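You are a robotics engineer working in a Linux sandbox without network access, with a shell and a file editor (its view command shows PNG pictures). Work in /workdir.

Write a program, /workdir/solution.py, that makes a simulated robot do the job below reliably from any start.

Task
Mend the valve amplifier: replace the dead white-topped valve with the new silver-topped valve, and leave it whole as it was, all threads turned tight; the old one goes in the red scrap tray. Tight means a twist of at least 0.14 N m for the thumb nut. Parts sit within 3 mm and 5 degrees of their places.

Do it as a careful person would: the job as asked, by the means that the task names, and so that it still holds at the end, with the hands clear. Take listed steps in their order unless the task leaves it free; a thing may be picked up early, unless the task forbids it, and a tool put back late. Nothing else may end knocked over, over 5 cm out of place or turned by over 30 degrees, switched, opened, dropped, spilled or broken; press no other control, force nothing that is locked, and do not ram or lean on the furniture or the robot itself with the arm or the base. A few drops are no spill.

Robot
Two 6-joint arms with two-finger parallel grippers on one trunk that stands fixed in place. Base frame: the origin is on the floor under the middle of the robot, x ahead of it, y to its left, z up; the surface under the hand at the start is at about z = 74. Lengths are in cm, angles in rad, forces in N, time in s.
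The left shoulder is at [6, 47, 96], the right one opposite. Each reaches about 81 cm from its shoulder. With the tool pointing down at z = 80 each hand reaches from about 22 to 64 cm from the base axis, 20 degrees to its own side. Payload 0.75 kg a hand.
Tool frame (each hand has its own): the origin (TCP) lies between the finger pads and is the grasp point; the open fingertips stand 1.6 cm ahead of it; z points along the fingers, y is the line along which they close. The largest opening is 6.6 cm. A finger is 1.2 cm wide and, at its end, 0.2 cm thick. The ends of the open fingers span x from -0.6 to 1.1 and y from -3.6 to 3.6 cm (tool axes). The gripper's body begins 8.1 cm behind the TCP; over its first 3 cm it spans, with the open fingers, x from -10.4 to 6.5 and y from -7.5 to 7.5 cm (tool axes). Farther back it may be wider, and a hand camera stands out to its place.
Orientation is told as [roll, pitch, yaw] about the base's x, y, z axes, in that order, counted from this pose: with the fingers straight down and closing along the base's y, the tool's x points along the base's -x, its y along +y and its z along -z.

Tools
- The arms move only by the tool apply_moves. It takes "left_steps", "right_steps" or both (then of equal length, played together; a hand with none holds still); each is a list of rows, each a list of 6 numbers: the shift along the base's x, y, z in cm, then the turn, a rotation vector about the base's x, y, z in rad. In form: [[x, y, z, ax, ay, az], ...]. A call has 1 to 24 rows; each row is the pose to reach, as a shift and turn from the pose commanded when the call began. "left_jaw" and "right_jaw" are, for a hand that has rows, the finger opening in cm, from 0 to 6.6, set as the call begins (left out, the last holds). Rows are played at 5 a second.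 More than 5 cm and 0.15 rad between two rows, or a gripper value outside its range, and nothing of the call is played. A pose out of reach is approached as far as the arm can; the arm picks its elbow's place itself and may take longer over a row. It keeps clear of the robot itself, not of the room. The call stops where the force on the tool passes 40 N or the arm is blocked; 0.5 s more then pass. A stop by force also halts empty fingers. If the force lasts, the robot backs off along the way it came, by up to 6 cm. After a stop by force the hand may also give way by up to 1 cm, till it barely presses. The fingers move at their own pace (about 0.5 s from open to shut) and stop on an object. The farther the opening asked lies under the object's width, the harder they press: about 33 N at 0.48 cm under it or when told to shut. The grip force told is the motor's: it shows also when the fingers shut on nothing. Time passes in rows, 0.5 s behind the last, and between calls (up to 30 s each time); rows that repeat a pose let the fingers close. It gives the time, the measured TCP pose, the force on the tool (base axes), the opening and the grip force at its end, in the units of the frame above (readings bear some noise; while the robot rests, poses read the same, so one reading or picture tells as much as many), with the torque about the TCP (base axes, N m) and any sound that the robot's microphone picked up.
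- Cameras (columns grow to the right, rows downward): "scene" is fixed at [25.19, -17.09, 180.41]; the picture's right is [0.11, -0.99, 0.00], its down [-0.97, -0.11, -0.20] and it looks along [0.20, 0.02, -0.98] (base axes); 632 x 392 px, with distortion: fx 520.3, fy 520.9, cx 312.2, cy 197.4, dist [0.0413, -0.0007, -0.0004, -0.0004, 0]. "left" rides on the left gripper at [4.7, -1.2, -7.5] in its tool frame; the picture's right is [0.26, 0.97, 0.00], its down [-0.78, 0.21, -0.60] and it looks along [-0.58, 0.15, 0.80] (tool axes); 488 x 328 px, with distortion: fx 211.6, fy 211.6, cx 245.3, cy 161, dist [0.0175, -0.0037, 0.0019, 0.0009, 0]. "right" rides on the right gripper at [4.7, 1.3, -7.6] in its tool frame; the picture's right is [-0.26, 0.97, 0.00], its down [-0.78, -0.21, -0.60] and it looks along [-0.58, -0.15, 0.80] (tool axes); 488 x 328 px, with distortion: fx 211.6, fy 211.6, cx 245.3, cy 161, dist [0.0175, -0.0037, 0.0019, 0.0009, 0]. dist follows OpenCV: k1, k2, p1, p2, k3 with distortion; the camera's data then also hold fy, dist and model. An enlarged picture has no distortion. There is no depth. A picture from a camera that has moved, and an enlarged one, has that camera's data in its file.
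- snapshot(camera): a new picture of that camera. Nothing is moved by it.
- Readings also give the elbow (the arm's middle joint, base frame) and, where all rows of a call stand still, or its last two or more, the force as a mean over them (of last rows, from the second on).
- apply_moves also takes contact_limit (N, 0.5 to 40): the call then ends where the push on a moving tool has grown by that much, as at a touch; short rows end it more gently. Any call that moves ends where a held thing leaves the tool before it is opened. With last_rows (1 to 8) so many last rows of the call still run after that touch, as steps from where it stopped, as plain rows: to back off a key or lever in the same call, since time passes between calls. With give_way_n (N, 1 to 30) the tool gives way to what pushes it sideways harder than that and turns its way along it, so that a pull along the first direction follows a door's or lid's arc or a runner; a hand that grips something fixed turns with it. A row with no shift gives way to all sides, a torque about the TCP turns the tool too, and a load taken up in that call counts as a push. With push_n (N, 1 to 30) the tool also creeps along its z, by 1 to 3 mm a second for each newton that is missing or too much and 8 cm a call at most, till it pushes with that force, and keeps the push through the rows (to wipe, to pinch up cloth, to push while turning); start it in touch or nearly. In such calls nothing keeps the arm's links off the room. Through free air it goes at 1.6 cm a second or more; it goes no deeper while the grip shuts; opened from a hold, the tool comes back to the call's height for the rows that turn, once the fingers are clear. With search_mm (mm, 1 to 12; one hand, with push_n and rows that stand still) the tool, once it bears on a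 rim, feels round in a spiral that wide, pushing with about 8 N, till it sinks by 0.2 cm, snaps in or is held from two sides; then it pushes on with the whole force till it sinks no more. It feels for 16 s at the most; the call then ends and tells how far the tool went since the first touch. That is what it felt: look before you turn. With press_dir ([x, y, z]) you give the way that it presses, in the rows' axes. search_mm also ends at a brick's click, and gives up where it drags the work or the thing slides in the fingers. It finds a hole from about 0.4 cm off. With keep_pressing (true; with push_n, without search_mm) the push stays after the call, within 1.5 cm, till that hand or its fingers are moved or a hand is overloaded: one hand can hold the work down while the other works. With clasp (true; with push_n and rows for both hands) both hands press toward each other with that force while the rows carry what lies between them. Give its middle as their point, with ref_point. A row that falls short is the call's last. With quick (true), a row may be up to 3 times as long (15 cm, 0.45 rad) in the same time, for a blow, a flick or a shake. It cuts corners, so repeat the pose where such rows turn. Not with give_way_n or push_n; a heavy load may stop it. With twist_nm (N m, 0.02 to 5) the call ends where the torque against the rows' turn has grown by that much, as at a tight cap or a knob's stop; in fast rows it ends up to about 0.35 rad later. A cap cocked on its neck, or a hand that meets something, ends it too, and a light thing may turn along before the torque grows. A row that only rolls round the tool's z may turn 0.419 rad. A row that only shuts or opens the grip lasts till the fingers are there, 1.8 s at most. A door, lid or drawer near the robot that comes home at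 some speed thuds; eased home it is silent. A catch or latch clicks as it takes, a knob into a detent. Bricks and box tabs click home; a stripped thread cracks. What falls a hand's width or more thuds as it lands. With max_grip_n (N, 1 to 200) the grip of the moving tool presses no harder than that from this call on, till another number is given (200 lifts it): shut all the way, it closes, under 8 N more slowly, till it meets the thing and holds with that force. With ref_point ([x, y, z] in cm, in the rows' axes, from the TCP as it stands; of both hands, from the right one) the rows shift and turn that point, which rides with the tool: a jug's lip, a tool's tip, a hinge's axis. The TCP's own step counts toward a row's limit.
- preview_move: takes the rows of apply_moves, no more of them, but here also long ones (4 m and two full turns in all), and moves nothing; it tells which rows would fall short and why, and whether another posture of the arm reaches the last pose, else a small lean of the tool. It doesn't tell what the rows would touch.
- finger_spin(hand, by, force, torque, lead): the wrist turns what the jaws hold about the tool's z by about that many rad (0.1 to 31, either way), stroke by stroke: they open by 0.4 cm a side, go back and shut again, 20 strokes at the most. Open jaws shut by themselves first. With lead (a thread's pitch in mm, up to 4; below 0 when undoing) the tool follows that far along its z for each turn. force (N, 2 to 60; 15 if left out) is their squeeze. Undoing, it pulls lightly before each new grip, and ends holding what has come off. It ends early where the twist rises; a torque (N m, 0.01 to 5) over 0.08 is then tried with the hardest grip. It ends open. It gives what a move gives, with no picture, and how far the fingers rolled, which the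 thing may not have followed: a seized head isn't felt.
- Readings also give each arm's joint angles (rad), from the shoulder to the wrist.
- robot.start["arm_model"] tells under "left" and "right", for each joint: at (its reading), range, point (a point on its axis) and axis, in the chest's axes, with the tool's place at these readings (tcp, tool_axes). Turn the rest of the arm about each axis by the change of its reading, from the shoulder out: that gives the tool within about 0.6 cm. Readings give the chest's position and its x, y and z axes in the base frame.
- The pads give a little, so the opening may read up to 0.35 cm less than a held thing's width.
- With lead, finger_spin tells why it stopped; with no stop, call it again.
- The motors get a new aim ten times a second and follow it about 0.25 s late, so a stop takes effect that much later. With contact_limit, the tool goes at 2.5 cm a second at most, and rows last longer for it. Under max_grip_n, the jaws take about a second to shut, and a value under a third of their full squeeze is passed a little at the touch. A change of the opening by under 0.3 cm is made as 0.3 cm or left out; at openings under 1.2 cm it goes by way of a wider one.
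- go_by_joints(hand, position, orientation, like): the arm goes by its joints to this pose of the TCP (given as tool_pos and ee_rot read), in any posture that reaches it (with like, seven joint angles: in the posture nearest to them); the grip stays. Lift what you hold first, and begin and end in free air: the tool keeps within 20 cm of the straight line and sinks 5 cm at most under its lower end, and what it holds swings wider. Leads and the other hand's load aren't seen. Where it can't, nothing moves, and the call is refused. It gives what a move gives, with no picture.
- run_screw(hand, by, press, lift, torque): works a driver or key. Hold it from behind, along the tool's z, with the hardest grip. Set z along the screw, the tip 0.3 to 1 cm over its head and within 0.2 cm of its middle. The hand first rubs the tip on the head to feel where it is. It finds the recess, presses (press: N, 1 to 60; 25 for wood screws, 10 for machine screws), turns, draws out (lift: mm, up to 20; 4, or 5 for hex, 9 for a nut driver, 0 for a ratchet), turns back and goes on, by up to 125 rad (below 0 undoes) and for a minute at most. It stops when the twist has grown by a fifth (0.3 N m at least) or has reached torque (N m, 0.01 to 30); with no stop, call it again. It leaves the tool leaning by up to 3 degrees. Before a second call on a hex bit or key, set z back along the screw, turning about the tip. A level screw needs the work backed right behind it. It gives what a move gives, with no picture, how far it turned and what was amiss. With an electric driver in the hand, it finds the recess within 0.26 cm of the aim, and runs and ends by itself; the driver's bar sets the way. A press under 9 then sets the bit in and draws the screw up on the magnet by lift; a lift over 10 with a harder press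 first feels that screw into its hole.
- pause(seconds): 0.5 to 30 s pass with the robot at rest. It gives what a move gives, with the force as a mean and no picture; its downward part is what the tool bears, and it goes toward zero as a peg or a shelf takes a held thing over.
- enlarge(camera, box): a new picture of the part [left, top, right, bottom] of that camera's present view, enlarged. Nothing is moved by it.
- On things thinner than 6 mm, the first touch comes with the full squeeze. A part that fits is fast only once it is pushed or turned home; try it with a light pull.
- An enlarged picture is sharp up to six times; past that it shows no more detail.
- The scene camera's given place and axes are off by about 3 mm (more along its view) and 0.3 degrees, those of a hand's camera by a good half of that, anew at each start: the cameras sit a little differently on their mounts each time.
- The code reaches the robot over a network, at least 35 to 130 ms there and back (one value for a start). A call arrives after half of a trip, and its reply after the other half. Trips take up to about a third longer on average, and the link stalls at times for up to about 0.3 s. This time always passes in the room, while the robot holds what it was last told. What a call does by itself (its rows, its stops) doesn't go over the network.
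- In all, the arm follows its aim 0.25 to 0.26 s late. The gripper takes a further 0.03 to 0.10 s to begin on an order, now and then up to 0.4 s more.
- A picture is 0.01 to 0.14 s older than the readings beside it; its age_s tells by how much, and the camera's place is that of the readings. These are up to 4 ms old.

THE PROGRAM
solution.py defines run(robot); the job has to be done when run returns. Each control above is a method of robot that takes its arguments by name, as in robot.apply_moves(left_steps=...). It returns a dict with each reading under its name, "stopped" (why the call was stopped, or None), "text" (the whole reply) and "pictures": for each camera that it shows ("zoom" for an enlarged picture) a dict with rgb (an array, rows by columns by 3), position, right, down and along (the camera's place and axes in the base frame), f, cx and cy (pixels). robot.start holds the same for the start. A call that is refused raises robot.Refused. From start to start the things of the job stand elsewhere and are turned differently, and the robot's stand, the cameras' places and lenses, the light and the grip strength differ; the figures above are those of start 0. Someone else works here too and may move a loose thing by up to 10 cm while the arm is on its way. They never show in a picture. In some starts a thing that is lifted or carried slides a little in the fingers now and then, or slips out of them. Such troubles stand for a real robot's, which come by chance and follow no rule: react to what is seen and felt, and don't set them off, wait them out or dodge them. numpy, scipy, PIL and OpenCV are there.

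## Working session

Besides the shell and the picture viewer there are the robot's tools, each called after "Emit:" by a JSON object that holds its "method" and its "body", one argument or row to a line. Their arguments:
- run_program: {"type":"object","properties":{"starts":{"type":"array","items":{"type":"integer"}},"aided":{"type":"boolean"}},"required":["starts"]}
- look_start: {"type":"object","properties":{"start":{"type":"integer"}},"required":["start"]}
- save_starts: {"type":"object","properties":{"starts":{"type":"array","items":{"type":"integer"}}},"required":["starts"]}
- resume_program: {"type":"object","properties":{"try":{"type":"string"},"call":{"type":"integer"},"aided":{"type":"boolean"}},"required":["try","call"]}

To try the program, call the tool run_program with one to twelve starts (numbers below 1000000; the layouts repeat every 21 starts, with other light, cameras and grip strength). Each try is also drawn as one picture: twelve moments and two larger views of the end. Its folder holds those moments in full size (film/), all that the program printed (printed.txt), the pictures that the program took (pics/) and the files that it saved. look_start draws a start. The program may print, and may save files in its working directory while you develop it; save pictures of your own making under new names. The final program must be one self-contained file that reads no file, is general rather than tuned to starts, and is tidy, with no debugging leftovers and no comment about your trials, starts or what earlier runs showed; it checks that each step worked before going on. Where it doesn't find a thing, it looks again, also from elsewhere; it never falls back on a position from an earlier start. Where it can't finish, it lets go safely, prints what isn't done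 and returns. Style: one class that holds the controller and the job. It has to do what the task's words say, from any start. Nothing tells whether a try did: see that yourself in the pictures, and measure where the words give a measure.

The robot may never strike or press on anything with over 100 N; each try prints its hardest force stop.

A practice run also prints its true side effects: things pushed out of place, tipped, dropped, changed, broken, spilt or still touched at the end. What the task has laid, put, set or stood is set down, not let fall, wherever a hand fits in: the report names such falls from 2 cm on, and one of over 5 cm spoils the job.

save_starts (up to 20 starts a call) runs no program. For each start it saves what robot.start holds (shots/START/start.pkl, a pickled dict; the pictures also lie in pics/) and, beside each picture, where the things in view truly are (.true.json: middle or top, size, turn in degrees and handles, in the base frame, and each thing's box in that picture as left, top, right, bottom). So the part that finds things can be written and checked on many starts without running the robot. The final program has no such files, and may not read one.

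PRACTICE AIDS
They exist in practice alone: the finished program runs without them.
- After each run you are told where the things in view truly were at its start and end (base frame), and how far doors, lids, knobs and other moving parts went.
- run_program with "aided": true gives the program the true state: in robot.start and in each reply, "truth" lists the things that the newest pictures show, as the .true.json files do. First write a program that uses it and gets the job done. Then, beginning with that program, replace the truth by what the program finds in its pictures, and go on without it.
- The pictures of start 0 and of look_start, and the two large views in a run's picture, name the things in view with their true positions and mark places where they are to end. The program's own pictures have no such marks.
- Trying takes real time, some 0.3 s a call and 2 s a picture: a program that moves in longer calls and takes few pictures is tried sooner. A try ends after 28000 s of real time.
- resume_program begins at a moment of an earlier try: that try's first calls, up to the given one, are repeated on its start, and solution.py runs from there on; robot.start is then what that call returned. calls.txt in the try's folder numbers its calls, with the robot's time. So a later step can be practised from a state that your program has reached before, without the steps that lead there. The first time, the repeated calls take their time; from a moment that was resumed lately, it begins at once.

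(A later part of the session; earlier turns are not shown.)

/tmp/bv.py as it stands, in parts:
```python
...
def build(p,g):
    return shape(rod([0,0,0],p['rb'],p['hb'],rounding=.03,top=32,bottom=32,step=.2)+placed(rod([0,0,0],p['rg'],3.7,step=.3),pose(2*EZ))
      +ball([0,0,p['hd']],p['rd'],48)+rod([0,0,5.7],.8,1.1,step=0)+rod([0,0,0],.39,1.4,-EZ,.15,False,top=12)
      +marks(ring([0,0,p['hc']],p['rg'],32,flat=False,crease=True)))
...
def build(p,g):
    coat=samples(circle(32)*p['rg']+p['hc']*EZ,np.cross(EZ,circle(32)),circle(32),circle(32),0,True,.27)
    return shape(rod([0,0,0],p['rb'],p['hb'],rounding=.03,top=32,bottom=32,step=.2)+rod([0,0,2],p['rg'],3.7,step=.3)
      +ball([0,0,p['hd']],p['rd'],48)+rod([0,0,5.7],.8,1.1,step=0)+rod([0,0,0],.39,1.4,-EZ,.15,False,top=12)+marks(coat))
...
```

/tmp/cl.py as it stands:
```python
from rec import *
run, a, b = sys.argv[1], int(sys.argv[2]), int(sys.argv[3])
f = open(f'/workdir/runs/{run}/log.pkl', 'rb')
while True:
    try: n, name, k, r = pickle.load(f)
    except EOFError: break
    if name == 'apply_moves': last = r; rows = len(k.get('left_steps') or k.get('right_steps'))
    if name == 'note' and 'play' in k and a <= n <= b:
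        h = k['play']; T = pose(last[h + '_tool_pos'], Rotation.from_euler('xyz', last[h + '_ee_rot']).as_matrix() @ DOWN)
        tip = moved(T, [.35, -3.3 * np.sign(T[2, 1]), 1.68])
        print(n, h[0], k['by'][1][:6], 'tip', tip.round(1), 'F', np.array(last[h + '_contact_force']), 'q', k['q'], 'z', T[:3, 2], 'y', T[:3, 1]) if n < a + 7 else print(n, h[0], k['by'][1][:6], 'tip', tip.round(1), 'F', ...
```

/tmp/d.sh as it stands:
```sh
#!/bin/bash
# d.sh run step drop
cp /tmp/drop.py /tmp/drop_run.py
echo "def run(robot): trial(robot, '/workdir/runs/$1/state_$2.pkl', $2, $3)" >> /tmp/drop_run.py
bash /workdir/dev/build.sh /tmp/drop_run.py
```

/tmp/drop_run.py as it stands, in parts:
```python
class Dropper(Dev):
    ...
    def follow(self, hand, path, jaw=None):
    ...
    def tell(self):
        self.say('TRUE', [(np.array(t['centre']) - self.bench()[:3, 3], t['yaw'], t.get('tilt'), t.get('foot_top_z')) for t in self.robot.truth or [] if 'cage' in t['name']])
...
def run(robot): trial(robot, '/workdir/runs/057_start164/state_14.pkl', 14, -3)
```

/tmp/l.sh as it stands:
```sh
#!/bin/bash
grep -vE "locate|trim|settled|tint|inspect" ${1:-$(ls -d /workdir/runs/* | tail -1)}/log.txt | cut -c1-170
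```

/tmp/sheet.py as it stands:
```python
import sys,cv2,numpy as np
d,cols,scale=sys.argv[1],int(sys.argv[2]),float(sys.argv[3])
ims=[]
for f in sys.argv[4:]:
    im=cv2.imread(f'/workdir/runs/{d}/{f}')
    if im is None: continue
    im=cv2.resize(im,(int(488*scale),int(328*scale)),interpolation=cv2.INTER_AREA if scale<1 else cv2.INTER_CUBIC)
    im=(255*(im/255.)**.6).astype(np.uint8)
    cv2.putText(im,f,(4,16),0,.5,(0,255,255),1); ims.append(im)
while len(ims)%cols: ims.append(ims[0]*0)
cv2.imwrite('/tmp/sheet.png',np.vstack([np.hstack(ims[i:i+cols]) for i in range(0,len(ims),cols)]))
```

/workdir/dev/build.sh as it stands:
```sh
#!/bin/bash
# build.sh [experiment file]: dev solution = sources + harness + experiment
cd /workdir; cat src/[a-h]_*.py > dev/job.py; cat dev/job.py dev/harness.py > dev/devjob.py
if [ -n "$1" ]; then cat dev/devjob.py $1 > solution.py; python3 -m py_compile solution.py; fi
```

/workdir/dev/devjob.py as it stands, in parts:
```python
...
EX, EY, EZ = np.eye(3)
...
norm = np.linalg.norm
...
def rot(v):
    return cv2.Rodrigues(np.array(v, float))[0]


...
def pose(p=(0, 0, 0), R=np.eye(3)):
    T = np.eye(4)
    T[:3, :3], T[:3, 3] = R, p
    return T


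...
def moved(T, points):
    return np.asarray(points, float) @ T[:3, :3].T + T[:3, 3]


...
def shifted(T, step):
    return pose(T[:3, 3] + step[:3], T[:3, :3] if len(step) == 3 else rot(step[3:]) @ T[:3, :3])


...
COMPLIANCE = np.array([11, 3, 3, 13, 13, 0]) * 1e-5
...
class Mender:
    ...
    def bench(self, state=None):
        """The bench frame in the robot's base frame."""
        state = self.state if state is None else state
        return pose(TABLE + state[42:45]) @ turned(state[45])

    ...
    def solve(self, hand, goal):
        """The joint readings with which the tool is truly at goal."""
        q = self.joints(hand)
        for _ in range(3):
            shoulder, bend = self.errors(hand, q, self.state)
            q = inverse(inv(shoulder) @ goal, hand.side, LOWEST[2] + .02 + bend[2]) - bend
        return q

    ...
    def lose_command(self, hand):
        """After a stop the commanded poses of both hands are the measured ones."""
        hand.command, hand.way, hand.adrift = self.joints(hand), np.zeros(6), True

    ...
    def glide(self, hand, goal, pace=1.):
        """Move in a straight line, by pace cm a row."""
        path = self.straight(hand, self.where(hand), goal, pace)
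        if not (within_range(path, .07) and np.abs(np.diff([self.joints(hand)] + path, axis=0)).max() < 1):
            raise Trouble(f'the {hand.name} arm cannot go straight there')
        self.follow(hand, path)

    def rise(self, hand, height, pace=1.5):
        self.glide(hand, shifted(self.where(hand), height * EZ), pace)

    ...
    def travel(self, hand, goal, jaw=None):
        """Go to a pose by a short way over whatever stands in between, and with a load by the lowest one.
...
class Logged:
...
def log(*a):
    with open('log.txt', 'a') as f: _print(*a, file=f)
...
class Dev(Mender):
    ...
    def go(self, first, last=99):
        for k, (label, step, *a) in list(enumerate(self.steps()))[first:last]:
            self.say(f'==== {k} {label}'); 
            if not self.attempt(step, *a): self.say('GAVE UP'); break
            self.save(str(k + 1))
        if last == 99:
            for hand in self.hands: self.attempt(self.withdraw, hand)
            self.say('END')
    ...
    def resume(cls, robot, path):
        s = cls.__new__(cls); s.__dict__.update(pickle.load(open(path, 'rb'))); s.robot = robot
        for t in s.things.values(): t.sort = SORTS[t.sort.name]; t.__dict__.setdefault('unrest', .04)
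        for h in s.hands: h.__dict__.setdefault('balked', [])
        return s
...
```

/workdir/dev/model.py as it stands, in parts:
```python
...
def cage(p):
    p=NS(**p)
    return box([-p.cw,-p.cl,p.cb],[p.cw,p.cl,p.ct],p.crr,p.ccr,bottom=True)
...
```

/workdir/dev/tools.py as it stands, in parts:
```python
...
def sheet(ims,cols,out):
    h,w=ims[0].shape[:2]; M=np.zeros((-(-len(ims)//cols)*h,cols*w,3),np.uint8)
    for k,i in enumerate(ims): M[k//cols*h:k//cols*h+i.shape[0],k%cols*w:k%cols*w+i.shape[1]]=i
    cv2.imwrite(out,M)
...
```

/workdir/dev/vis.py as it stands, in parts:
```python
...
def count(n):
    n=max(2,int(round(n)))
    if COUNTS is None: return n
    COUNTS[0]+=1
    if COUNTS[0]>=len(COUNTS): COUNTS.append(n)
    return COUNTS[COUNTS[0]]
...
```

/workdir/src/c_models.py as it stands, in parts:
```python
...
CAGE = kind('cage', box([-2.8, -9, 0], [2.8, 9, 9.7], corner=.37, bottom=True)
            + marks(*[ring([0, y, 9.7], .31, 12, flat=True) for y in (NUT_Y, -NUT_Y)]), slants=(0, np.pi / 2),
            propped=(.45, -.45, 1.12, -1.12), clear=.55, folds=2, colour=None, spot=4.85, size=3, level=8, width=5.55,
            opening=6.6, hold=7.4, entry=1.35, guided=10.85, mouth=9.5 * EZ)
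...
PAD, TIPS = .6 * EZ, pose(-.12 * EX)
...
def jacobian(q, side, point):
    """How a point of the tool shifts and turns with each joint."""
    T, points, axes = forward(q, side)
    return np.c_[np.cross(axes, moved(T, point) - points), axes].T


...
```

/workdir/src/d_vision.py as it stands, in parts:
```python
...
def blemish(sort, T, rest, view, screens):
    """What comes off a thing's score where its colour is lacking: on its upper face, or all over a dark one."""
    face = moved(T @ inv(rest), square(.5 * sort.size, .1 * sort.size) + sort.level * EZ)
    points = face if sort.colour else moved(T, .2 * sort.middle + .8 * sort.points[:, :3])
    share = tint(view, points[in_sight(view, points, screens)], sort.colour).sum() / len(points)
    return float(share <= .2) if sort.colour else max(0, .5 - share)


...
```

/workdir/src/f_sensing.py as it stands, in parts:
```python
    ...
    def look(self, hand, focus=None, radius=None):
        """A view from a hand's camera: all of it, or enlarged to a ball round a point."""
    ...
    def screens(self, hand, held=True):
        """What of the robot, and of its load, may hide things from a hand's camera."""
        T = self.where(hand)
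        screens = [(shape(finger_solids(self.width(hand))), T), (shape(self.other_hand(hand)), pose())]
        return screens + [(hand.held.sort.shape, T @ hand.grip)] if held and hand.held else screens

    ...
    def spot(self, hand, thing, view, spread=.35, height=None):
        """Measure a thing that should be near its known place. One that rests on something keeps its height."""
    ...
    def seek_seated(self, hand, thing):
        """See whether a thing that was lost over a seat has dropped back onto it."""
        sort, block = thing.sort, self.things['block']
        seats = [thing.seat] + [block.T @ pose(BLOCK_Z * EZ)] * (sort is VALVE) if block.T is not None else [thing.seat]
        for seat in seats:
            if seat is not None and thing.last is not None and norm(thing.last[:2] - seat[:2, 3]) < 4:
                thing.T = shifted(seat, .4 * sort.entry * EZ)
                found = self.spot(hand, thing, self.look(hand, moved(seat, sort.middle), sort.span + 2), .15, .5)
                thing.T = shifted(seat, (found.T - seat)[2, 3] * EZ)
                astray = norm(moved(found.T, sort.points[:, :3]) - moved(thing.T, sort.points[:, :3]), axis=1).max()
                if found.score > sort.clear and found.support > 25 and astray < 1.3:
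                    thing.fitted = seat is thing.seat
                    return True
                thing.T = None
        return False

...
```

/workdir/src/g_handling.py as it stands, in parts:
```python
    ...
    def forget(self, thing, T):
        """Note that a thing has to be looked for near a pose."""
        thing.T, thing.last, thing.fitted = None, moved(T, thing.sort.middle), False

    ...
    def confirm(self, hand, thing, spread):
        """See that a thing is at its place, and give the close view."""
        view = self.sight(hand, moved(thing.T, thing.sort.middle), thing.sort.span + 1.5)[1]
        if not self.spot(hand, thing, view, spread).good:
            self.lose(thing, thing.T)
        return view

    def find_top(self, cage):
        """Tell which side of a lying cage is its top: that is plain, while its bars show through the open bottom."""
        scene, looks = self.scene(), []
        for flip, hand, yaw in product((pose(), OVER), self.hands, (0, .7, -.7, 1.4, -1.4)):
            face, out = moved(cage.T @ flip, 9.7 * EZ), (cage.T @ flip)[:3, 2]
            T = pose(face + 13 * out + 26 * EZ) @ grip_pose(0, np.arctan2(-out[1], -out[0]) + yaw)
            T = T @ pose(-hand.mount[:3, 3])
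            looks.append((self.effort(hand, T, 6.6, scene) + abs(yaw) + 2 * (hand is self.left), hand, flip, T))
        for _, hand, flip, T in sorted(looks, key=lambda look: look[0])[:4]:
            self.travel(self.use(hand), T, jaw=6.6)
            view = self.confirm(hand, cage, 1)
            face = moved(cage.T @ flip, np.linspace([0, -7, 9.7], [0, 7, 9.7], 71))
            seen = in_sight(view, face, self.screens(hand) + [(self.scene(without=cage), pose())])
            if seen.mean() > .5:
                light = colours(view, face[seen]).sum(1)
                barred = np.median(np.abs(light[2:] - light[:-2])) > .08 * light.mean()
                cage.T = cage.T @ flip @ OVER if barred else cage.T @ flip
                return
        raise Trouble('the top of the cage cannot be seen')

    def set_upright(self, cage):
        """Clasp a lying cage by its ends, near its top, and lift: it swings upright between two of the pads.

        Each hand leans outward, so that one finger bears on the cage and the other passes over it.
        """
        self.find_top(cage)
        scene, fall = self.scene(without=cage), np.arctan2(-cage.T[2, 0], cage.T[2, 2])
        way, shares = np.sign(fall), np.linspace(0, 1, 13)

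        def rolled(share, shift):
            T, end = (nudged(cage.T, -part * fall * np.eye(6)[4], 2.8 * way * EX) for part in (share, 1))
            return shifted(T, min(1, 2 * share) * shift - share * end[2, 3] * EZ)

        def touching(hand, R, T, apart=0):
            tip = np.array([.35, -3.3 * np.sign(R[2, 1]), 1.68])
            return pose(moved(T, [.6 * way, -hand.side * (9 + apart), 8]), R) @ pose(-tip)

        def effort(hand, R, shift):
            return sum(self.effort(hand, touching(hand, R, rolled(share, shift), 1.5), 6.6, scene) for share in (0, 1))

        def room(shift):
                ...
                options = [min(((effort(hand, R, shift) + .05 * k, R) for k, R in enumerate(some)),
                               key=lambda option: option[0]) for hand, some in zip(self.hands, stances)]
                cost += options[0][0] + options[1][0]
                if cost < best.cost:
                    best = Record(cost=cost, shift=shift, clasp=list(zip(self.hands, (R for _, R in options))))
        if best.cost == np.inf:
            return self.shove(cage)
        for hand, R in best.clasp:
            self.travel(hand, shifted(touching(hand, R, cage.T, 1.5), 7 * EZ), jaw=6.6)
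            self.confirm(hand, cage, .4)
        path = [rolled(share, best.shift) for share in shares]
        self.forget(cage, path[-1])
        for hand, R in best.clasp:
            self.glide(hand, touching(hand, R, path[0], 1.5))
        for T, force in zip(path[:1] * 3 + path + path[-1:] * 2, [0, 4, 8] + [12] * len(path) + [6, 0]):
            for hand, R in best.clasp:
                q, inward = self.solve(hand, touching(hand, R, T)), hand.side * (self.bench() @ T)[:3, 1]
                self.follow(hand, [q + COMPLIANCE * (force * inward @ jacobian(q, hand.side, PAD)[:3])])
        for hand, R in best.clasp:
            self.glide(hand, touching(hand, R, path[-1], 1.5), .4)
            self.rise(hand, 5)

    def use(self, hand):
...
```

View /tmp/sheet.png

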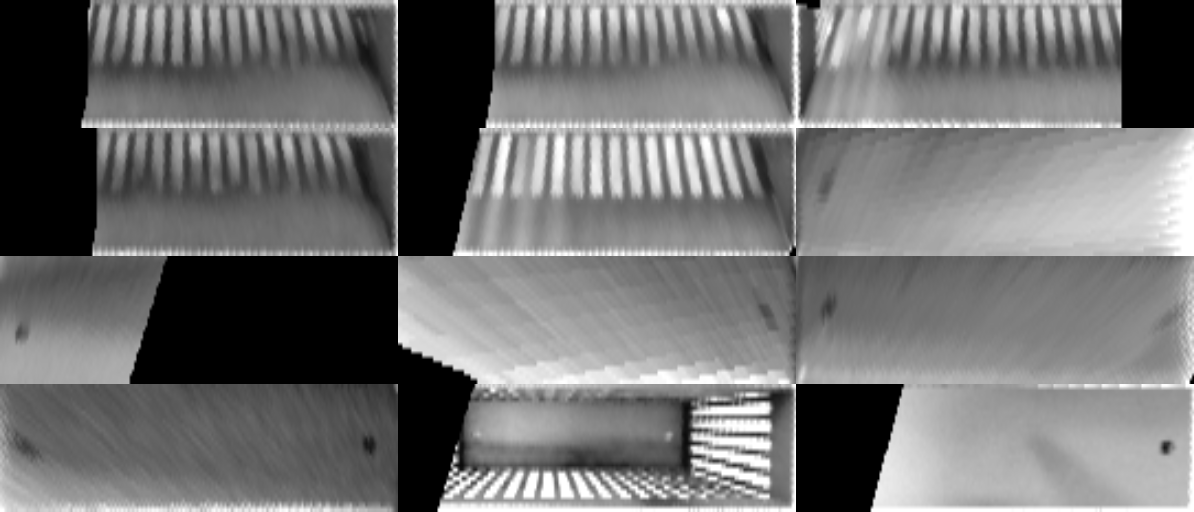

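```bash
cd /workdir && python3 - <<'E'
def sub(p, a, b):
    s=open(p).read(); assert s.count(a)==1, (p, a, s.count(a)); open(p,'w').write(s.replace(a,b))
C='src/c_models.py'; D='src/d_vision.py'; F='src/f_sensing.py'; G='src/g_handling.py'
sub(G, """            view = self.confirm(hand, cage, 1)
            face = moved(cage.T @ flip, np.linspace([0, -7, 9.7], [0, 7, 9.7], 71))
""", """            view, upper = self.confirm(hand, cage, 1), 1.2 * np.sign((cage.T @ flip)[2, 0])
            face = moved(cage.T @ flip, np.linspace([upper, -7, 9.7], [upper, 7, 9.7], 71))
""")
sub(G, "> .08 * light.mean()", "> .15 * light.mean()")
sub(G, '''        Each hand leans outward, so that one finger bears on the cage and the other passes over it.
''', '''        Each hand leans outward, so that one finger bears on the cage and the other passes over it. Toward the end
        the pads turn with the cage, as their friction would keep it aslant.
''')
sub(G, """        def touching(hand, R, T, apart=0):
            tip = np.array([.35, -3.3 * np.sign(R[2, 1]), 1.68])
            return pose(moved(T, [.6 * way, -hand.side * (9 + apart), 8]), R) @ pose(-tip)

        def effort(hand, R, shift):
            return sum(self.effort(hand, touching(hand, R, rolled(share, shift), 1.5), 6.6, scene) for share in (0, 1))
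""", """        def touching(hand, R, share, shift, apart=0):
            place = moved(rolled(share, shift), [.6 * way, -hand.side * (9 + apart), 8.3])
            tip = np.array([.35, -3.3 * np.sign(R[2, 1]), 1.68])
            return pose(place, rot(-.65 * way * share ** 4 * cage.T[:3, 1]) @ R) @ pose(-tip)

        def effort(hand, R, shift):
            return sum(self.effort(hand, touching(hand, R, share, shift, 1.5), 6.6, scene) for share in (0, 1))
""")
sub(G, """            self.travel(hand, shifted(touching(hand, R, cage.T, 1.5), 7 * EZ), jaw=6.6)
            self.confirm(hand, cage, .4)
        path = [rolled(share, best.shift) for share in shares]
        self.forget(cage, path[-1])
        for hand, R in best.clasp:
            self.glide(hand, touching(hand, R, path[0], 1.5))
        for T, force in zip(path[:1] * 3 + path + path[-1:] * 2, [0, 4, 8] + [12] * len(path) + [6, 0]):
            for hand, R in best.clasp:
                q, inward = self.solve(hand, touching(hand, R, T)), hand.side * (self.bench() @ T)[:3, 1]
                self.follow(hand, [q + COMPLIANCE * (force * inward @ jacobian(q, hand.side, PAD)[:3])])
        for hand, R in best.clasp:
            self.glide(hand, touching(hand, R, path[-1], 1.5), .4)
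            self.rise(hand, 5)
""", """            self.travel(hand, shifted(touching(hand, R, 0, best.shift, 1.5), 7 * EZ), jaw=6.6)
            self.confirm(hand, cage, .4)
        try:
            for hand, R in best.clasp:
                self.glide(hand, touching(hand, R, 0, best.shift, 1.5))
            for share, force in [(0, 0), (0, 4), (0, 8), *product(shares, [12]), (1, 6), (1, 0)]:
                for hand, R in best.clasp:
                    q = self.solve(hand, touching(hand, R, share, best.shift))
                    push = hand.side * force * (self.bench() @ cage.T)[:3, 1]
                    self.follow(hand, [q + COMPLIANCE * (push @ jacobian(q, hand.side, PAD)[:3])])
            for hand, R in best.clasp:
                self.glide(hand, touching(hand, R, 1, best.shift, 1.5), .4)
                self.rise(hand, 5)
        finally:
            self.forget(cage, rolled(1, best.shift))
""")
sub(F, """                found = self.spot(hand, thing, self.look(hand, moved(seat, sort.middle), sort.span + 2), .15, .5)
                thing.T = shifted(seat, (found.T - seat)[2, 3] * EZ)
                astray = norm(moved(found.T, sort.points[:, :3]) - moved(thing.T, sort.points[:, :3]), axis=1).max()
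                if found.score > sort.clear and found.support > 25 and astray < 1.3:
                    thing.fitted = seat is thing.seat
                    return True
""", """                view = self.look(hand, moved(seat, sort.middle), sort.span + 2)
                found = self.spot(hand, thing, view, .15, .5)
                if sort is CAGE:
                    found.score -= blemish(sort, found.T, pose(), view, self.screens(hand)) / 2
                if found.score > sort.clear and found.support > 25 and norm((found.T - seat)[:2, 3]) < 1:
                    thing.T, thing.fitted = shifted(seat, (found.T - seat)[2, 3] * EZ), seat is thing.seat
                    return True
""")
E
awk 'length>120 {print FILENAME": "FNR}' src/*.py; grep -n "Dev\.\|def " /tmp/drop.py | head -3; grep -nE "^ *(499|539) " runs/086_start164/calls.txt; cat >> /tmp/drop.py <<'E'
def lost(robot, state, first, last):
    m = Dropper.resume(Logged(robot), state); m.nv = 500; m.now = robot.start
    c = m.things['cage']; c.T, c.fitted, c.last = None, False, np.array(last, float)
    for h in m.hands: h.held = None; m.lose_command(h)
    m.go(first, first + 1)
    m.look(m.right); m.tell()
E
cat > /tmp/e.sh <<'E'
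#!/bin/bash
# e.sh run step last
cp /tmp/drop.py /tmp/drop_run.py
echo "def run(robot): lost(robot, '/workdir/runs/$1/state_$2.pkl', $2, $3)" >> /tmp/drop_run.py
bash /workdir/dev/build.sh /tmp/drop_run.py
E
bash /tmp/e.sh 057_start164 14 "(-3,0,20)"
```

```text
4:    def follow(self, hand, path, jaw=None):
9:            Dev.follow(self, hand, list(path[:k]) + [q])
11:            Dev.follow(self, hand, [q + .3 * (path[k] - path[k - 1])] * 3, jaw=6.6)
499:499 649.8 s enlarge
539:539 713.0 s enlarge
```

Emit:
{"method": "resume_program", "body": {
  "try": "086_start164",
  "call": 505,
  "aided": true
}}

```text
start 164: the program ran to its end; ended at 916 s after 212 calls; force stops 0; side effects: none; picture: runs/087_start164/film.png
truly, at the start (base frame, cm): valve cage middle [45.7, -15.0, 82.6], turned -90.0 degrees; silver-topped valve middle [45.7, -12.6, 81.1], turned -90.0 degrees; silver-topped valve middle [54.9, -38.3, 75.5], turned 155.0 degrees; thumb nut middle [45.7, -7.2, 88.2], turned -90.0 degrees; thumb nut middle [45.7, -22.8, 88.2], turned -90.0 degrees; dead white-topped valve middle [45.7, -17.4, 81.1], turned -90.0 degrees; amp scrap top [46.0, 8.2, 74.4], turned -90.0 degrees; red scrap tray middle [46.0, 8.2, 75.4], turned -90.0 degrees; amplifier chassis middle [47.9, -15.0, 81.3], turned -90.0 degrees
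truly, at the end (base frame, cm): valve cage middle [45.6, -15.1, 82.6], turned -90.0 degrees; silver-topped valve middle [45.7, -12.6, 81.1], turned -90.0 degrees; thumb nut middle [34.3, -30.6, 74.7], turned 173.0 degrees; thumb nut middle [34.2, -36.0, 74.7], turned -171.0 degrees; dead white-topped valve middle [45.5, 8.0, 75.9], turned 179.0 degrees; amp scrap top [46.0, 8.2, 74.4], turned -90.0 degrees; amplifier chassis middle [47.9, -15.0, 81.3], turned -90.0 degrees; red scrap tray middle [46.0, 8.2, 75.4], turned -90.0 degrees; amplifier leaflet middle [71.8, -2.6, 87.3], turned -75.0 degrees; pickup cover middle [51.5, 41.5, 74.9], turned -90.0 degrees; cream coil middle [47.5, 54.0, 74.6], turned -86.0 degrees; black coil middle [54.0, 54.0, 74.6], turned -93.0 degrees
Trouble: the right arm was stopped (stopped in row 11 (right hand): the held thing left the tool; the commanded pose is now the measured one).
Trouble: the cage is not where it was.
```

```bash
bash /tmp/l.sh | head -50
```

```text
[659s c484] ==== 14 put the cage back
  v501 spot cage 0.60 n133 [-1.42  6.78  4.28] by [-1.42  6.78 -0.06] [ 2.  10.6  0.6] 
  v502 recognise cage 0.59 [-0.96 14.88 -0.15] [-0. -0.  1.] n53 1.6s
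  v503 recognise cage 0.46 [-2.98 -9.08  2.6 ] [0.9  0.   0.44] n71 2.1s
  v504 recognise cage 0.58 [ 2.06 -1.17  1.2 ] [-0.43 -0.    0.9 ] n89 2.0s
  v505 recognise cage 0.36 [-11.4   -8.17   1.23] [0.43 0.   0.9 ] n78 1.8s
  v507 spot cage 0.31 n134 [0.25 0.33 3.88] by [ 0.25  0.33 -0.46] [ 4.  -2.9 -0.7] BAD
  v508 recognise cage 0.62 [ 2.37 19.05  2.52] [-0.9  -0.    0.44] n40 1.6s
  v509 recognise cage 0.48 [-2.92 -8.31  2.63] [0.9  0.01 0.43] n72 2.3s
  v510 recognise cage 0.59 [ 2.09 -1.19  1.09] [-0.43 -0.    0.9 ] n88 1.9s
  v511 recognise cage 0.58 [ 2.08 -1.19  1.13] [-0.43 -0.    0.9 ] n87 2.1s
  v513 spot cage 0.64 n107 [0.07 9.21 2.83] by [ 0.07  9.21 -1.51] [ 1.4 -4.2 -0.7] 
  v514 recognise cage 0.72 [-18.38   5.94   2.79] [0.98 0.2  0.  ] n87 2.4s
[684s c502] plan cage inf 0.0s
[684s c502] set upright [-13.63   6.91   2.8 ] [0.98 0.2  0.  ]
[684s c502] TRUE [(array([-14.08,   7.26,   3.03]), -78.0, 90, [74.0, 79.6])]
  v516 spot cage 0.69 n168 [-18.33   5.98   2.75] by [ 0.04  0.05 -0.05] [0.5 0.1 0.1] 
  v516 face n61 mean 75 mod 0.621
[690s c505] top toward [-0.98 -0.2  -0.  ]
[690s c505] TRUE [(array([-14.08,   7.27,   3.04]), -78.0, 90, [74.0, 79.6])]
  v518 spot cage 0.57 n154 [-8.82  7.87  2.81] by [ 0.02 -0.09  0.01] [-0.2 -0.1  0.1] 
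  v520 spot cage 0.56 n156 [-8.8   7.91  2.86] by [0.02 0.04 0.06] [ 0.1  0.1 -0.3] 
[747s c556] TRUE [(array([-11.85,   3.1 ,   5.17]), -80.0, 0, [74.0, 83.8])]
[747s c556] cpu 6
  v523 recognise cage 0.51 [-31.36  -8.4    1.22] [0.43 0.   0.9 ] n49 1.6s
  v524 recognise cage 0.54 [-11.54   2.73  -0.04] [ 0. -0.  1.] n126 1.9s
  v525 recognise cage 0.54 [-11.55   2.73  -0.1 ] [ 0. -0.  1.] n126 1.9s
  v526 recognise cage 0.54 [-4.19 15.34  2.81] [ 1.    0.02 -0.  ] n34 1.5s
  v528 recognise cage 0.55 [-11.61   2.88   0.05] [-0. -0.  1.] n90 2.2s
  v529 recognise cage 0.61 [-3.37  6.65  5.19] [0.43 0.   0.9 ] n72 1.6s
[761s c566] plan cage 0.18 0.0s right [ 0.86  0.55  1.62  0.06  1.02 -0.87] -> [0.  0.  3.8] [ 0.65  0.68  1.23  0.06  1.28 -0.91]
  v531 spot cage 0.73 n123 [-11.45   2.87   0.05] by [ 0.17 -0.    0.05] [-0.1 -0.  -0.2] 
[777s c575] grasp cage 5.56 [ 0.9  0.7 -0.2]
     heard: thud call 94
     STOPPED: stopped in row 11 (right hand): the held thing left the tool; the commanded pose is now the measured one ['time: 783.5', "right joints allow a turn about th
[784s c578] RECOVER <run_path>.Trouble: the right arm was stopped (stopped in row 11 (right hand): the held thing left the tool; the commanded pose is now the measured on
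  v533 spot cage 0.50 n72 [ 0.04 -0.08  5.19] by [ 0.04 -0.08  0.85] [-1.  -0.4  0.1] 
  v534 recognise cage 0.66 [-12.37   5.67   2.46] [-0.88  0.18  0.44] n59 1.5s
  v535 recognise cage 0.84 [ 8.12 -1.22  3.74] [-0.  0.  1.] n54 1.7s
[786s c585] plan cage inf 0.0s
[786s c585] set upright [-16.65   6.55   4.63] [-0.88  0.18  0.44]
[786s c585] TRUE [(array([-19.29,   3.28,   3.04]), -101.0, 90, [74.0, 79.6])]
  v537 spot cage 0.30 n158 [-12.15   5.67   2.48] by [ 0.23 -0.01 -0.04] [0.1 0.1 0.5] BAD
[794s c588] RECOVER <run_path>.Trouble: the cage is not where it was
  v539 recognise cage 0.76 [-23.58   3.68   2.96] [ 0.98 -0.2  -0.  ] n72 2.1s
  v540 recognise cage 0.60 [-3.61 17.21  3.17] [ 1.   -0.01  0.  ] n79 1.6s
[796s c592] plan cage inf 0.0s
[796s c592] set upright [-18.83   2.73   2.8 ] [ 0.98 -0.2   0.  ]
[796s c592] TRUE [(array([-19.26,   3.12,   3.04]), -101.0, 90, [74.0, 79.6])]
  v542 spot cage 0.78 n174 [-23.61   3.62   3.02] by [-0.02 -0.06  0.22] [0.  0.2 0.1] 
```

```bash
bash /tmp/l.sh | tail -n +51; cd /workdir; grep -E "v52[1-9] " runs/087_start164/log.txt | cut -c1-120; python3 /tmp/sheet.py 087_start164 3 0.85 d522.jpg s524.jpg s528.jpg p531.jpg s534.jpg s535.jpg
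```

```text
  v542 face n64 mean 89 mod 0.490
[801s c595] top toward [-0.98  0.2  -0.  ]
[801s c595] TRUE [(array([-19.28,   3.  ,   3.03]), -101.0, 90, [74.0, 79.6])]
  v544 spot cage 0.69 n153 [-14.05   1.73   2.93] by [ 0.05 -0.    0.13] [-0.2  0.2  0.2] 
  v546 spot cage 0.64 n194 [-14.04   1.81   2.84] by [0.01 0.08 0.04] [ 0.  -0.1 -0.4] 
[856s c645] TRUE [(array([-14.12,   1.42,   5.15]), -101.0, 0, [74.0, 83.8])]
[856s c645] cpu 6
  v549 recognise cage 0.42 [-20.55  -9.17   2.49] [-0.9  -0.    0.44] n87 2.1s
  v550 recognise cage 0.80 [-13.81   1.15  -0.05] [-0.01  0.    1.  ] n81 2.0s
  v551 recognise cage 0.63 [-13.2    4.45  -0.09] [-0.  0.  1.] n66 2.2s
  v552 recognise cage 0.57 [-0.32  7.01  1.18] [-0.44  0.01  0.9 ] n26 1.5s
[860s c651] plan cage 0.27 0.0s right [ 0.91  0.55  1.62 -0.02  1.16 -0.42] -> [0.  0.  3.8] [ 0.7   0.75  1.1  -0.06  1.44 -0.83]
  v554 spot cage 0.73 n135 [-13.91   1.17   0.03] by [-0.08  0.02  0.03] [ 0.  -0.   0.1] 
[884s c663] grasp cage 5.56 [-4.4 -5.7  0.5]
[906s c686] height cage seen 0.59 joints [-0.03 -0.08  0.67] force [5.5 4.9 1.5]
[911s c690] height cage seen -0.03 joints [-0.04 -0.06  0.09] force [ 4.5  3.6 12.5]
[913s c691] release cage off [-0.15 -0.09  0.04] force [-8.1 -6.5 -2.7]
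  v562 spot cage 0.77 n133 [-0.01 -0.05  3.81] by [-0.01 -0.05  0.01] [0. 0. 0.] 
[915s c695] CHECKPOINT 15
[915s c696] TRUE [(array([-0.26,  0.21,  8.84]), -90.0, 0, [77.7, 87.5])]
  v522 locate r 0.68 n341 far 1.3 [-0.03 -0.12 -0.09] [-0.5 -0.3  0.3] 
  v523 recognise cage 0.51 [-31.36  -8.4    1.22] [0.43 0.   0.9 ] n49 1.6s
  v523 tint 0.30 of 36
  v524 recognise cage 0.54 [-11.54   2.73  -0.04] [ 0. -0.  1.] n126 1.9s
  v525 recognise cage 0.54 [-11.55   2.73  -0.1 ] [ 0. -0.  1.] n126 1.9s
  v526 recognise cage 0.54 [-4.19 15.34  2.81] [ 1.    0.02 -0.  ] n34 1.5s
  v526 tint 0.11 of 38
  v527 locate r 0.68 n255 far 0.9 [-0.01 -0.05  0.06] [-0.1 -0.2  0. ] 
  v528 recognise cage 0.55 [-11.61   2.88   0.05] [-0. -0.  1.] n90 2.2s
  v529 recognise cage 0.61 [-3.37  6.65  5.19] [0.43 0.   0.9 ] n72 1.6s
  v529 tint 0.22 of 106
```

View /tmp/sheet.png

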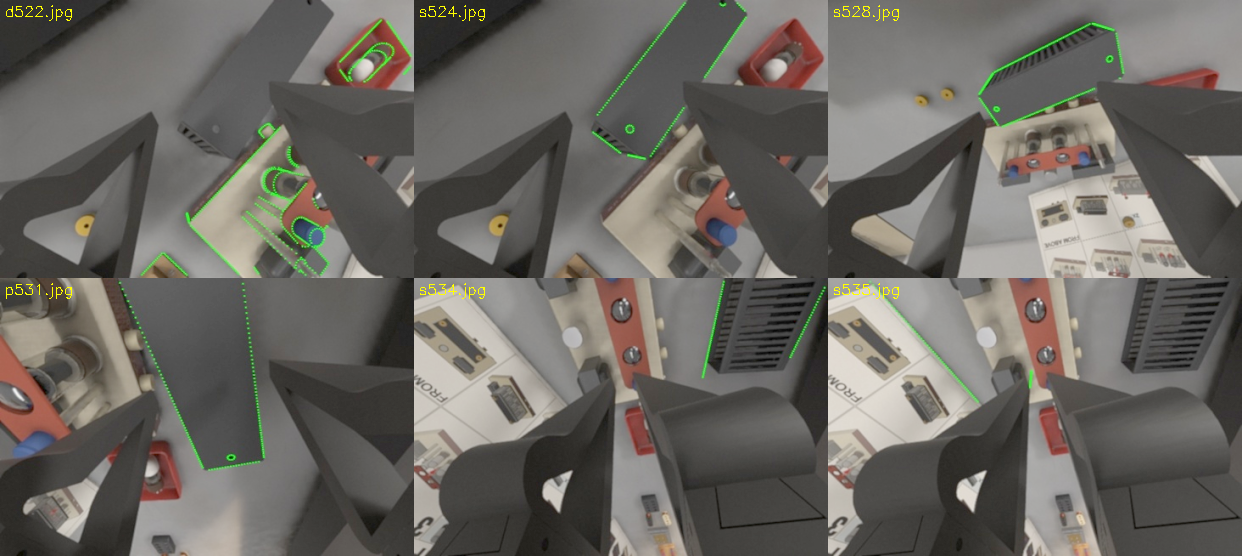

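```bash
cd /workdir && sed -i 's/return float(share <= .2) if sort.colour else max(0, .5 - share)/return float(share <= .2) if sort.colour else max(-.1, .5 - share)/' src/d_vision.py && cat > /tmp/k.sh <<'E'
#!/bin/bash
grep -E "TRUE|DROP|RECOVER|set upright|face|top toward|SEATED|GAVE|CHECKP|STOPPED|grasp|heard" ${1:-$(ls -d /workdir/runs/* | tail -1)}/log.txt | awk '/TRUE/ && p ~ /upright|toward/ && $0 != "" && t++%2 {p=$0; next} {p=$0; print}' | cut -c1-130 | head -${2:-45}
E
bash /tmp/d.sh 052_start159 14 -5
```

```text
(no output)
```

Emit:
{"method": "resume_program", "body": {
  "try": "052_start159",
  "call": 571,
  "aided": true
}}

```text
start 159: the program ran to its end; ended at 1101 s after 265 calls; force stops 0; side effects: none; picture: runs/088_start159/film.png
truly, at the start (base frame, cm): valve cage middle [45.7, -5.0, 82.6], turned -90.0 degrees; silver-topped valve middle [32.3, 1.4, 75.5], turned -62.0 degrees; thumb nut middle [45.7, 2.8, 88.2], turned -90.0 degrees; thumb nut middle [45.7, -12.8, 88.2], turned -90.0 degrees; dead white-topped valve middle [45.7, -7.4, 81.1], turned -90.0 degrees; amp scrap top [46.0, 18.2, 74.4], turned -90.0 degrees; red scrap tray middle [46.0, 18.2, 75.4], turned -90.0 degrees; amplifier chassis middle [48.0, -5.0, 81.3], turned -90.0 degrees
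truly, at the end (base frame, cm): valve cage middle [45.7, -5.0, 82.6], turned -90.0 degrees; silver-topped valve middle [45.7, -7.4, 81.1], turned 43.0 degrees; thumb nut middle [34.6, 10.6, 74.7], turned -63.0 degrees; thumb nut middle [34.3, -26.3, 74.7], turned -134.0 degrees; dead white-topped valve middle [45.5, 18.3, 75.9], turned -179.0 degrees; amp scrap top [46.2, 18.2, 74.4], turned -90.0 degrees; amplifier chassis middle [47.9, -5.0, 81.3], turned -90.0 degrees; amplifier leaflet middle [72.7, -2.4, 87.3], turned -74.0 degrees; red scrap tray middle [46.2, 18.2, 75.4], turned -90.0 degrees; pickup cover middle [51.5, 51.5, 74.9], turned -90.0 degrees; cream coil middle [47.5, 64.0, 74.6], turned -86.0 degrees
Trouble: dropped.
Trouble: the cage is not where it was.
Trouble: the cage is not where it was.
```

```bash
bash /tmp/k.sh; bash /tmp/d.sh 052_start160 14 -2
```

```text
[790s c583] grasp cage 5.56 [-2.3 -5.3 -2.3]
[795s c586] DROP at [-5.01  0.31 15.43]
     heard: thud call 16
[796s c588] TRUE [(array([-12.46,   0.32,   2.76]), -69.0, 90, [74.0, 79.6])]
[796s c588] RECOVER <run_path>.Trouble: dropped
[811s c596] RECOVER <run_path>.Trouble: the cage is not where it was
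[823s c603] set upright [-13.1    0.46   2.8 ] [0.93 0.37 0.  ]
[823s c603] TRUE [(array([-12.61,   0.35,   2.67]), -69.0, 90, [74.0, 79.6])]
  v514 face n54 mean 115 mod 0.615
[833s c607] top toward [-0.93 -0.37 -0.  ]
[889s c657] TRUE [(array([-16.12,  -0.69,   2.74]), -69.0, 90, [74.0, 79.6])]
[892s c660] set upright [-16.75  -0.5    2.8 ] [0.93 0.36 0.  ]
[892s c660] TRUE [(array([-16.11,  -0.65,   2.74]), -69.0, 90, [74.0, 79.6])]
  v523 face n56 mean 114 mod 0.593
[907s c665] top toward [-0.94 -0.35 -0.  ]
[962s c715] TRUE [(array([-10.35,  -0.54,   5.65]), -72.0, 21, [74.0, 85.1])]
[989s c735] grasp cage 0.0 [ 4.6  5.  -3.5]
[989s c735] RECOVER <run_path>.Trouble: the cage is not where it was
[999s c742] set upright [-9.28  0.04  2.8 ] [1.   0.05 0.  ]
[999s c742] TRUE [(array([-8.99, -0.05,  2.84]), -87.0, 90, [74.0, 79.6])]
  v538 face n63 mean 91 mod 0.017
[1003s c745] top toward [-1.   -0.06 -0.  ]
[1054s c794] TRUE [(array([-11.54,   0.38,   4.94]), -85.0, 0, [74.0, 83.8])]
[1074s c807] grasp cage 5.56 [-0.8 -1.2  0.6]
[1100s c835] CHECKPOINT 15
[1100s c836] TRUE [(array([ 0.28, -0.25,  8.65]), -90.0, 0, [77.7, 87.5])]
```

Emit:
{"method": "resume_program", "body": {
  "try": "052_start160",
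  "call": 549,
  "aided": true
}}

```text
start 160: the program ran to its end; ended at 931 s after 147 calls; force stops 5, the hardest at 42 N; side effects: amp cage is still touched; picture: runs/089_start160/film.png
truly, at the start (base frame, cm): valve cage middle [45.7, -15.0, 82.6], turned -90.0 degrees; silver-topped valve middle [45.7, -12.6, 81.1], turned -90.0 degrees; silver-topped valve middle [53.3, -35.6, 75.5], turned -55.0 degrees; thumb nut middle [45.7, -7.2, 88.2], turned -90.0 degrees; thumb nut middle [45.7, -22.8, 88.2], turned -90.0 degrees; dead white-topped valve middle [45.7, -17.4, 81.1], turned -90.0 degrees; amp scrap top [46.0, 8.2, 74.4], turned -90.0 degrees; red scrap tray middle [46.0, 8.2, 75.4], turned -90.0 degrees; amplifier chassis middle [47.9, -15.0, 81.3], turned -90.0 degrees
truly, at the end (base frame, cm): valve retainer middle [45.7, -15.0, 85.1], turned -90.0 degrees; valve cage middle [46.7, -15.0, 93.5], turned -89.0 degrees; silver-topped valve middle [45.7, -12.6, 81.1], turned -90.0 degrees; silver-topped valve middle [45.7, -17.4, 81.1], turned -1.0 degrees; thumb nut middle [33.0, -31.1, 74.7], turned 136.0 degrees; thumb nut middle [33.8, -36.1, 74.7], turned -174.0 degrees; dead white-topped valve middle [45.2, 8.1, 75.9], turned -178.0 degrees; amp scrap top [46.0, 8.2, 74.4], turned -90.0 degrees; amplifier chassis middle [47.9, -15.0, 81.3], turned -90.0 degrees; red scrap tray middle [46.0, 8.2, 75.4], turned -90.0 degrees; amplifier leaflet middle [75.9, -2.3, 87.3], turned -76.0 degrees; pickup cover middle [51.5, 41.5, 74.9], turned -90.0 degrees; cream coil middle [47.5, 54.0, 74.6], turned -86.0 degrees; black coil middle [54.0, 54.0, 74.6], turned -93.0 degrees
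Trouble: dropped.
Trouble: the cage is not where it was.
Trouble: the cage is not where it was.
Trouble: the cage is not where it was.
Trouble: the cage is not where it was.
Trouble: the right arm was stopped (stopped in row 3 (right hand): the force on the tool passed its limit at 42 N (the readings are from after the stop); the commanded pose is now the measured one).
Trouble: the right arm was stopped (stopped in row 8 (right hand): the force on the tool passed its limit at 40 N (the readings are from after the stop); the commanded pose is now the measured one).
Trouble: the right arm was stopped (stopped in row 9 (right hand): the force on the tool passed its limit at 40 N (the readings are from after the stop); the commanded pose is now the measured one).
Trouble: the right arm was stopped (stopped in row 10 (right hand): the force on the tool passed its limit at 41 N (the readings are from after the stop); the commanded pose is now the measured one).
Trouble: the right arm was stopped (stopped in row 9 (right hand): the force on the tool passed its limit at 40 N (the readings are from after the stop); the commanded pose is now the measured one).
```

```bash
bash /tmp/k.sh
```

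```text
[740s c563] grasp cage 5.56 [-0.3  0.2  0. ]
[745s c566] DROP at [-2.04 -0.08 15.8 ]
[746s c568] TRUE [(array([-1.76,  0.27, 17.82]), -90.0, 0, [86.9, 96.8])]
[746s c568] RECOVER <run_path>.Trouble: dropped
[759s c575] RECOVER <run_path>.Trouble: the cage is not where it was
[803s c595] RECOVER <run_path>.Trouble: the cage is not where it was
[805s c600] set upright [-11.62  -9.69   2.8 ] [0.86 0.51 0.  ]
[805s c600] TRUE [(array([-11.6 ,  -9.46,   5.54]), -60.0, 160, [74.0, 85.1])]
[814s c603] RECOVER <run_path>.Trouble: the cage is not where it was
[822s c608] RECOVER <run_path>.Trouble: the cage is not where it was
     STOPPED: stopped in row 3 (right hand): the force on the tool passed its limit at 42 N (the readings are from after the stop)
[835s c618] RECOVER <run_path>.Trouble: the right arm was stopped (stopped in row 3 (right hand): the force on the tool passed its
[859s c638] grasp cage 5.62 [ 2.2  2.5 -0.1]
     STOPPED: stopped in row 8 (right hand): the force on the tool passed its limit at 40 N (the readings are from after the stop)
[869s c645] RECOVER <run_path>.Trouble: the right arm was stopped (stopped in row 8 (right hand): the force on the tool passed its
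[905s c672] grasp cage 5.56 [-0.5 -0.8  1.1]
     STOPPED: stopped in row 9 (right hand): the force on the tool passed its limit at 40 N (the readings are from after the stop)
[916s c679] RECOVER <run_path>.Trouble: the right arm was stopped (stopped in row 9 (right hand): the force on the tool passed its
     STOPPED: stopped in row 10 (right hand): the force on the tool passed its limit at 41 N (the readings are from after the stop
[923s c686] RECOVER <run_path>.Trouble: the right arm was stopped (stopped in row 10 (right hand): the force on the tool passed it
     STOPPED: stopped in row 9 (right hand): the force on the tool passed its limit at 40 N (the readings are from after the stop)
[930s c693] RECOVER <run_path>.Trouble: the right arm was stopped (stopped in row 9 (right hand): the force on the tool passed its
[931s c695] GAVE UP
[931s c696] TRUE [(array([ 0.92,  0.35, 19.42]), -89.0, 179, [88.5, 98.4])]
```

```bash
cd /workdir && ls runs/088_start159/film runs/089_start160/film | tr '\n' ' '; cd /tmp; python3 cl.py 088_start159 38 86 | awk 'NR<7 || NR%4<2' | cut -c1-150; cat > /tmp/fr.py <<'E'
import cv2, numpy as np, sys, glob
run, x0, y0 = sys.argv[1], int(sys.argv[2]), int(sys.argv[3])
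fs = sorted(glob.glob(f'/workdir/runs/{run}/film/*.png')); fs = [fs[int(k)] for k in sys.argv[4:]]
ims = []
for f in fs:
    i = (255*(cv2.resize(cv2.imread(f)[y0:y0+200, x0:x0+270], None, fx=1.5, fy=1.5, interpolation=cv2.INTER_CUBIC)/255.)**.6).astype(np.uint8)
    cv2.putText(i, f.split('/')[-1], (4, 16), 0, .5, (0, 255, 255), 1); ims.append(i)
while len(ims) % 3: ims.append(ims[0] * 0)
cv2.imwrite('/tmp/sheet.png', np.vstack([np.hstack(ims[i:i+3]) for i in range(0, len(ims), 3)]))
E
python3 /tmp/fr.py 088_start159 130 170 1 2 3 4 5 6 7 8 9
```

```text
runs/088_start159/film: 00_0s.png 01_41s.png 02_78s.png 03_115s.png 04_174s.png 05_249s.png 06_392s.png 07_547s.png 08_713s.png 09_833s.png 10_977s.png 11_1101s.png  runs/089_start160/film: 00_0s.png 01_35s.png 02_70s.png 03_108s.png 04_164s.png 05_235s.png 06_294s.png 07_407s.png 08_568s.png 09_705s.png 10_829s.png 11_931s.png 38 r follow tip [ 33.9 -15.   83.7] F [ 8.2  5.1 -5.2] q [ 0.6   0.27  2.12  1.24  0.66 -0.41] z [ 0.    0.7  -0.72] y [-0.02  0.72  0.7 ]
41 l follow tip [25.4  3.9 83.4] F [-3.3  7.1  2.7] q [ 1.02  0.32  2.03  1.25  0.36 -0.08] z [ 0.03 -0.68 -0.74] y [-0.    0.74 -0.68]
44 r follow tip [ 33.8 -15.2  76.5] F [0.3 0.1 3.2] q [ 0.6   0.46  2.15  1.54  0.61 -0.77] z [ 0.01  0.7  -0.72] y [0.   0.72 0.7 ]
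45 l follow tip [25.2  4.5 75.8] F [ 0.3 -2.3  2.9]
46 r follow tip [ 33.2 -14.   76.3] F [-5.3 -4.5  4. ]
47 l follow tip [25.7  3.4 75.7] F [-4.7 10.1  4.1]
49 l follow tip [25.7  3.3 75.8] F [ 0.1  1.9 -6.8]
50 r follow tip [ 33.3 -14.   76.4] F [  3.1 -10.2  -5.3]
53 l follow tip [25.8  3.1 76. ] F [-1.4  8.7 -3. ]
54 r follow tip [ 32.5 -14.5  77.6] F [11.4 -8.9 -8.7]
57 l follow tip [24.3  2.7 77.5] F [  2.9   1.8 -10. ]
58 r follow tip [ 30.4 -14.9  79.5] F [11.3 -7.8 -7. ]
61 l follow tip [22.8  2.  79.3] F [ 2.9  3.3 -7.9]
62 r follow tip [ 29.1 -15.5  81.1] F [11.2 -8.9 -6.7]
65 l follow tip [21.3  1.4 80.7] F [ 1.1  2.8 -8.7]
66 r follow tip [ 29.  -15.5  81.9] F [ -2.5 -18.9   1.2]
69 l follow tip [22.9  2.3 81.7] F [-3.1 10.9 -7.1]
70 r follow tip [ 30.5 -14.5  82.6] F [ -3.2 -18.8   3.8]
73 l follow tip [24.7  3.1 81.9] F [-10.2  17.5   4.3]
74 r follow tip [ 32.4 -13.8  82.8] F [ -5.5 -17.8   6.1]
77 l follow tip [26.2  3.6 81.7] F [-9.9 16.6  5.9]
78 r follow tip [ 33.6 -13.4  82.4] F [ -3.8 -12.    4.9]
81 l follow tip [26.5  3.5 81.7] F [ 7.9 -6.6 -7.3]
82 r follow tip [ 34.4 -14.5  82.6] F [10.3  5.7 -5.6]
85 l follow tip [26.1  4.9 86.9] F [-0.9  0.  -5.4]
```

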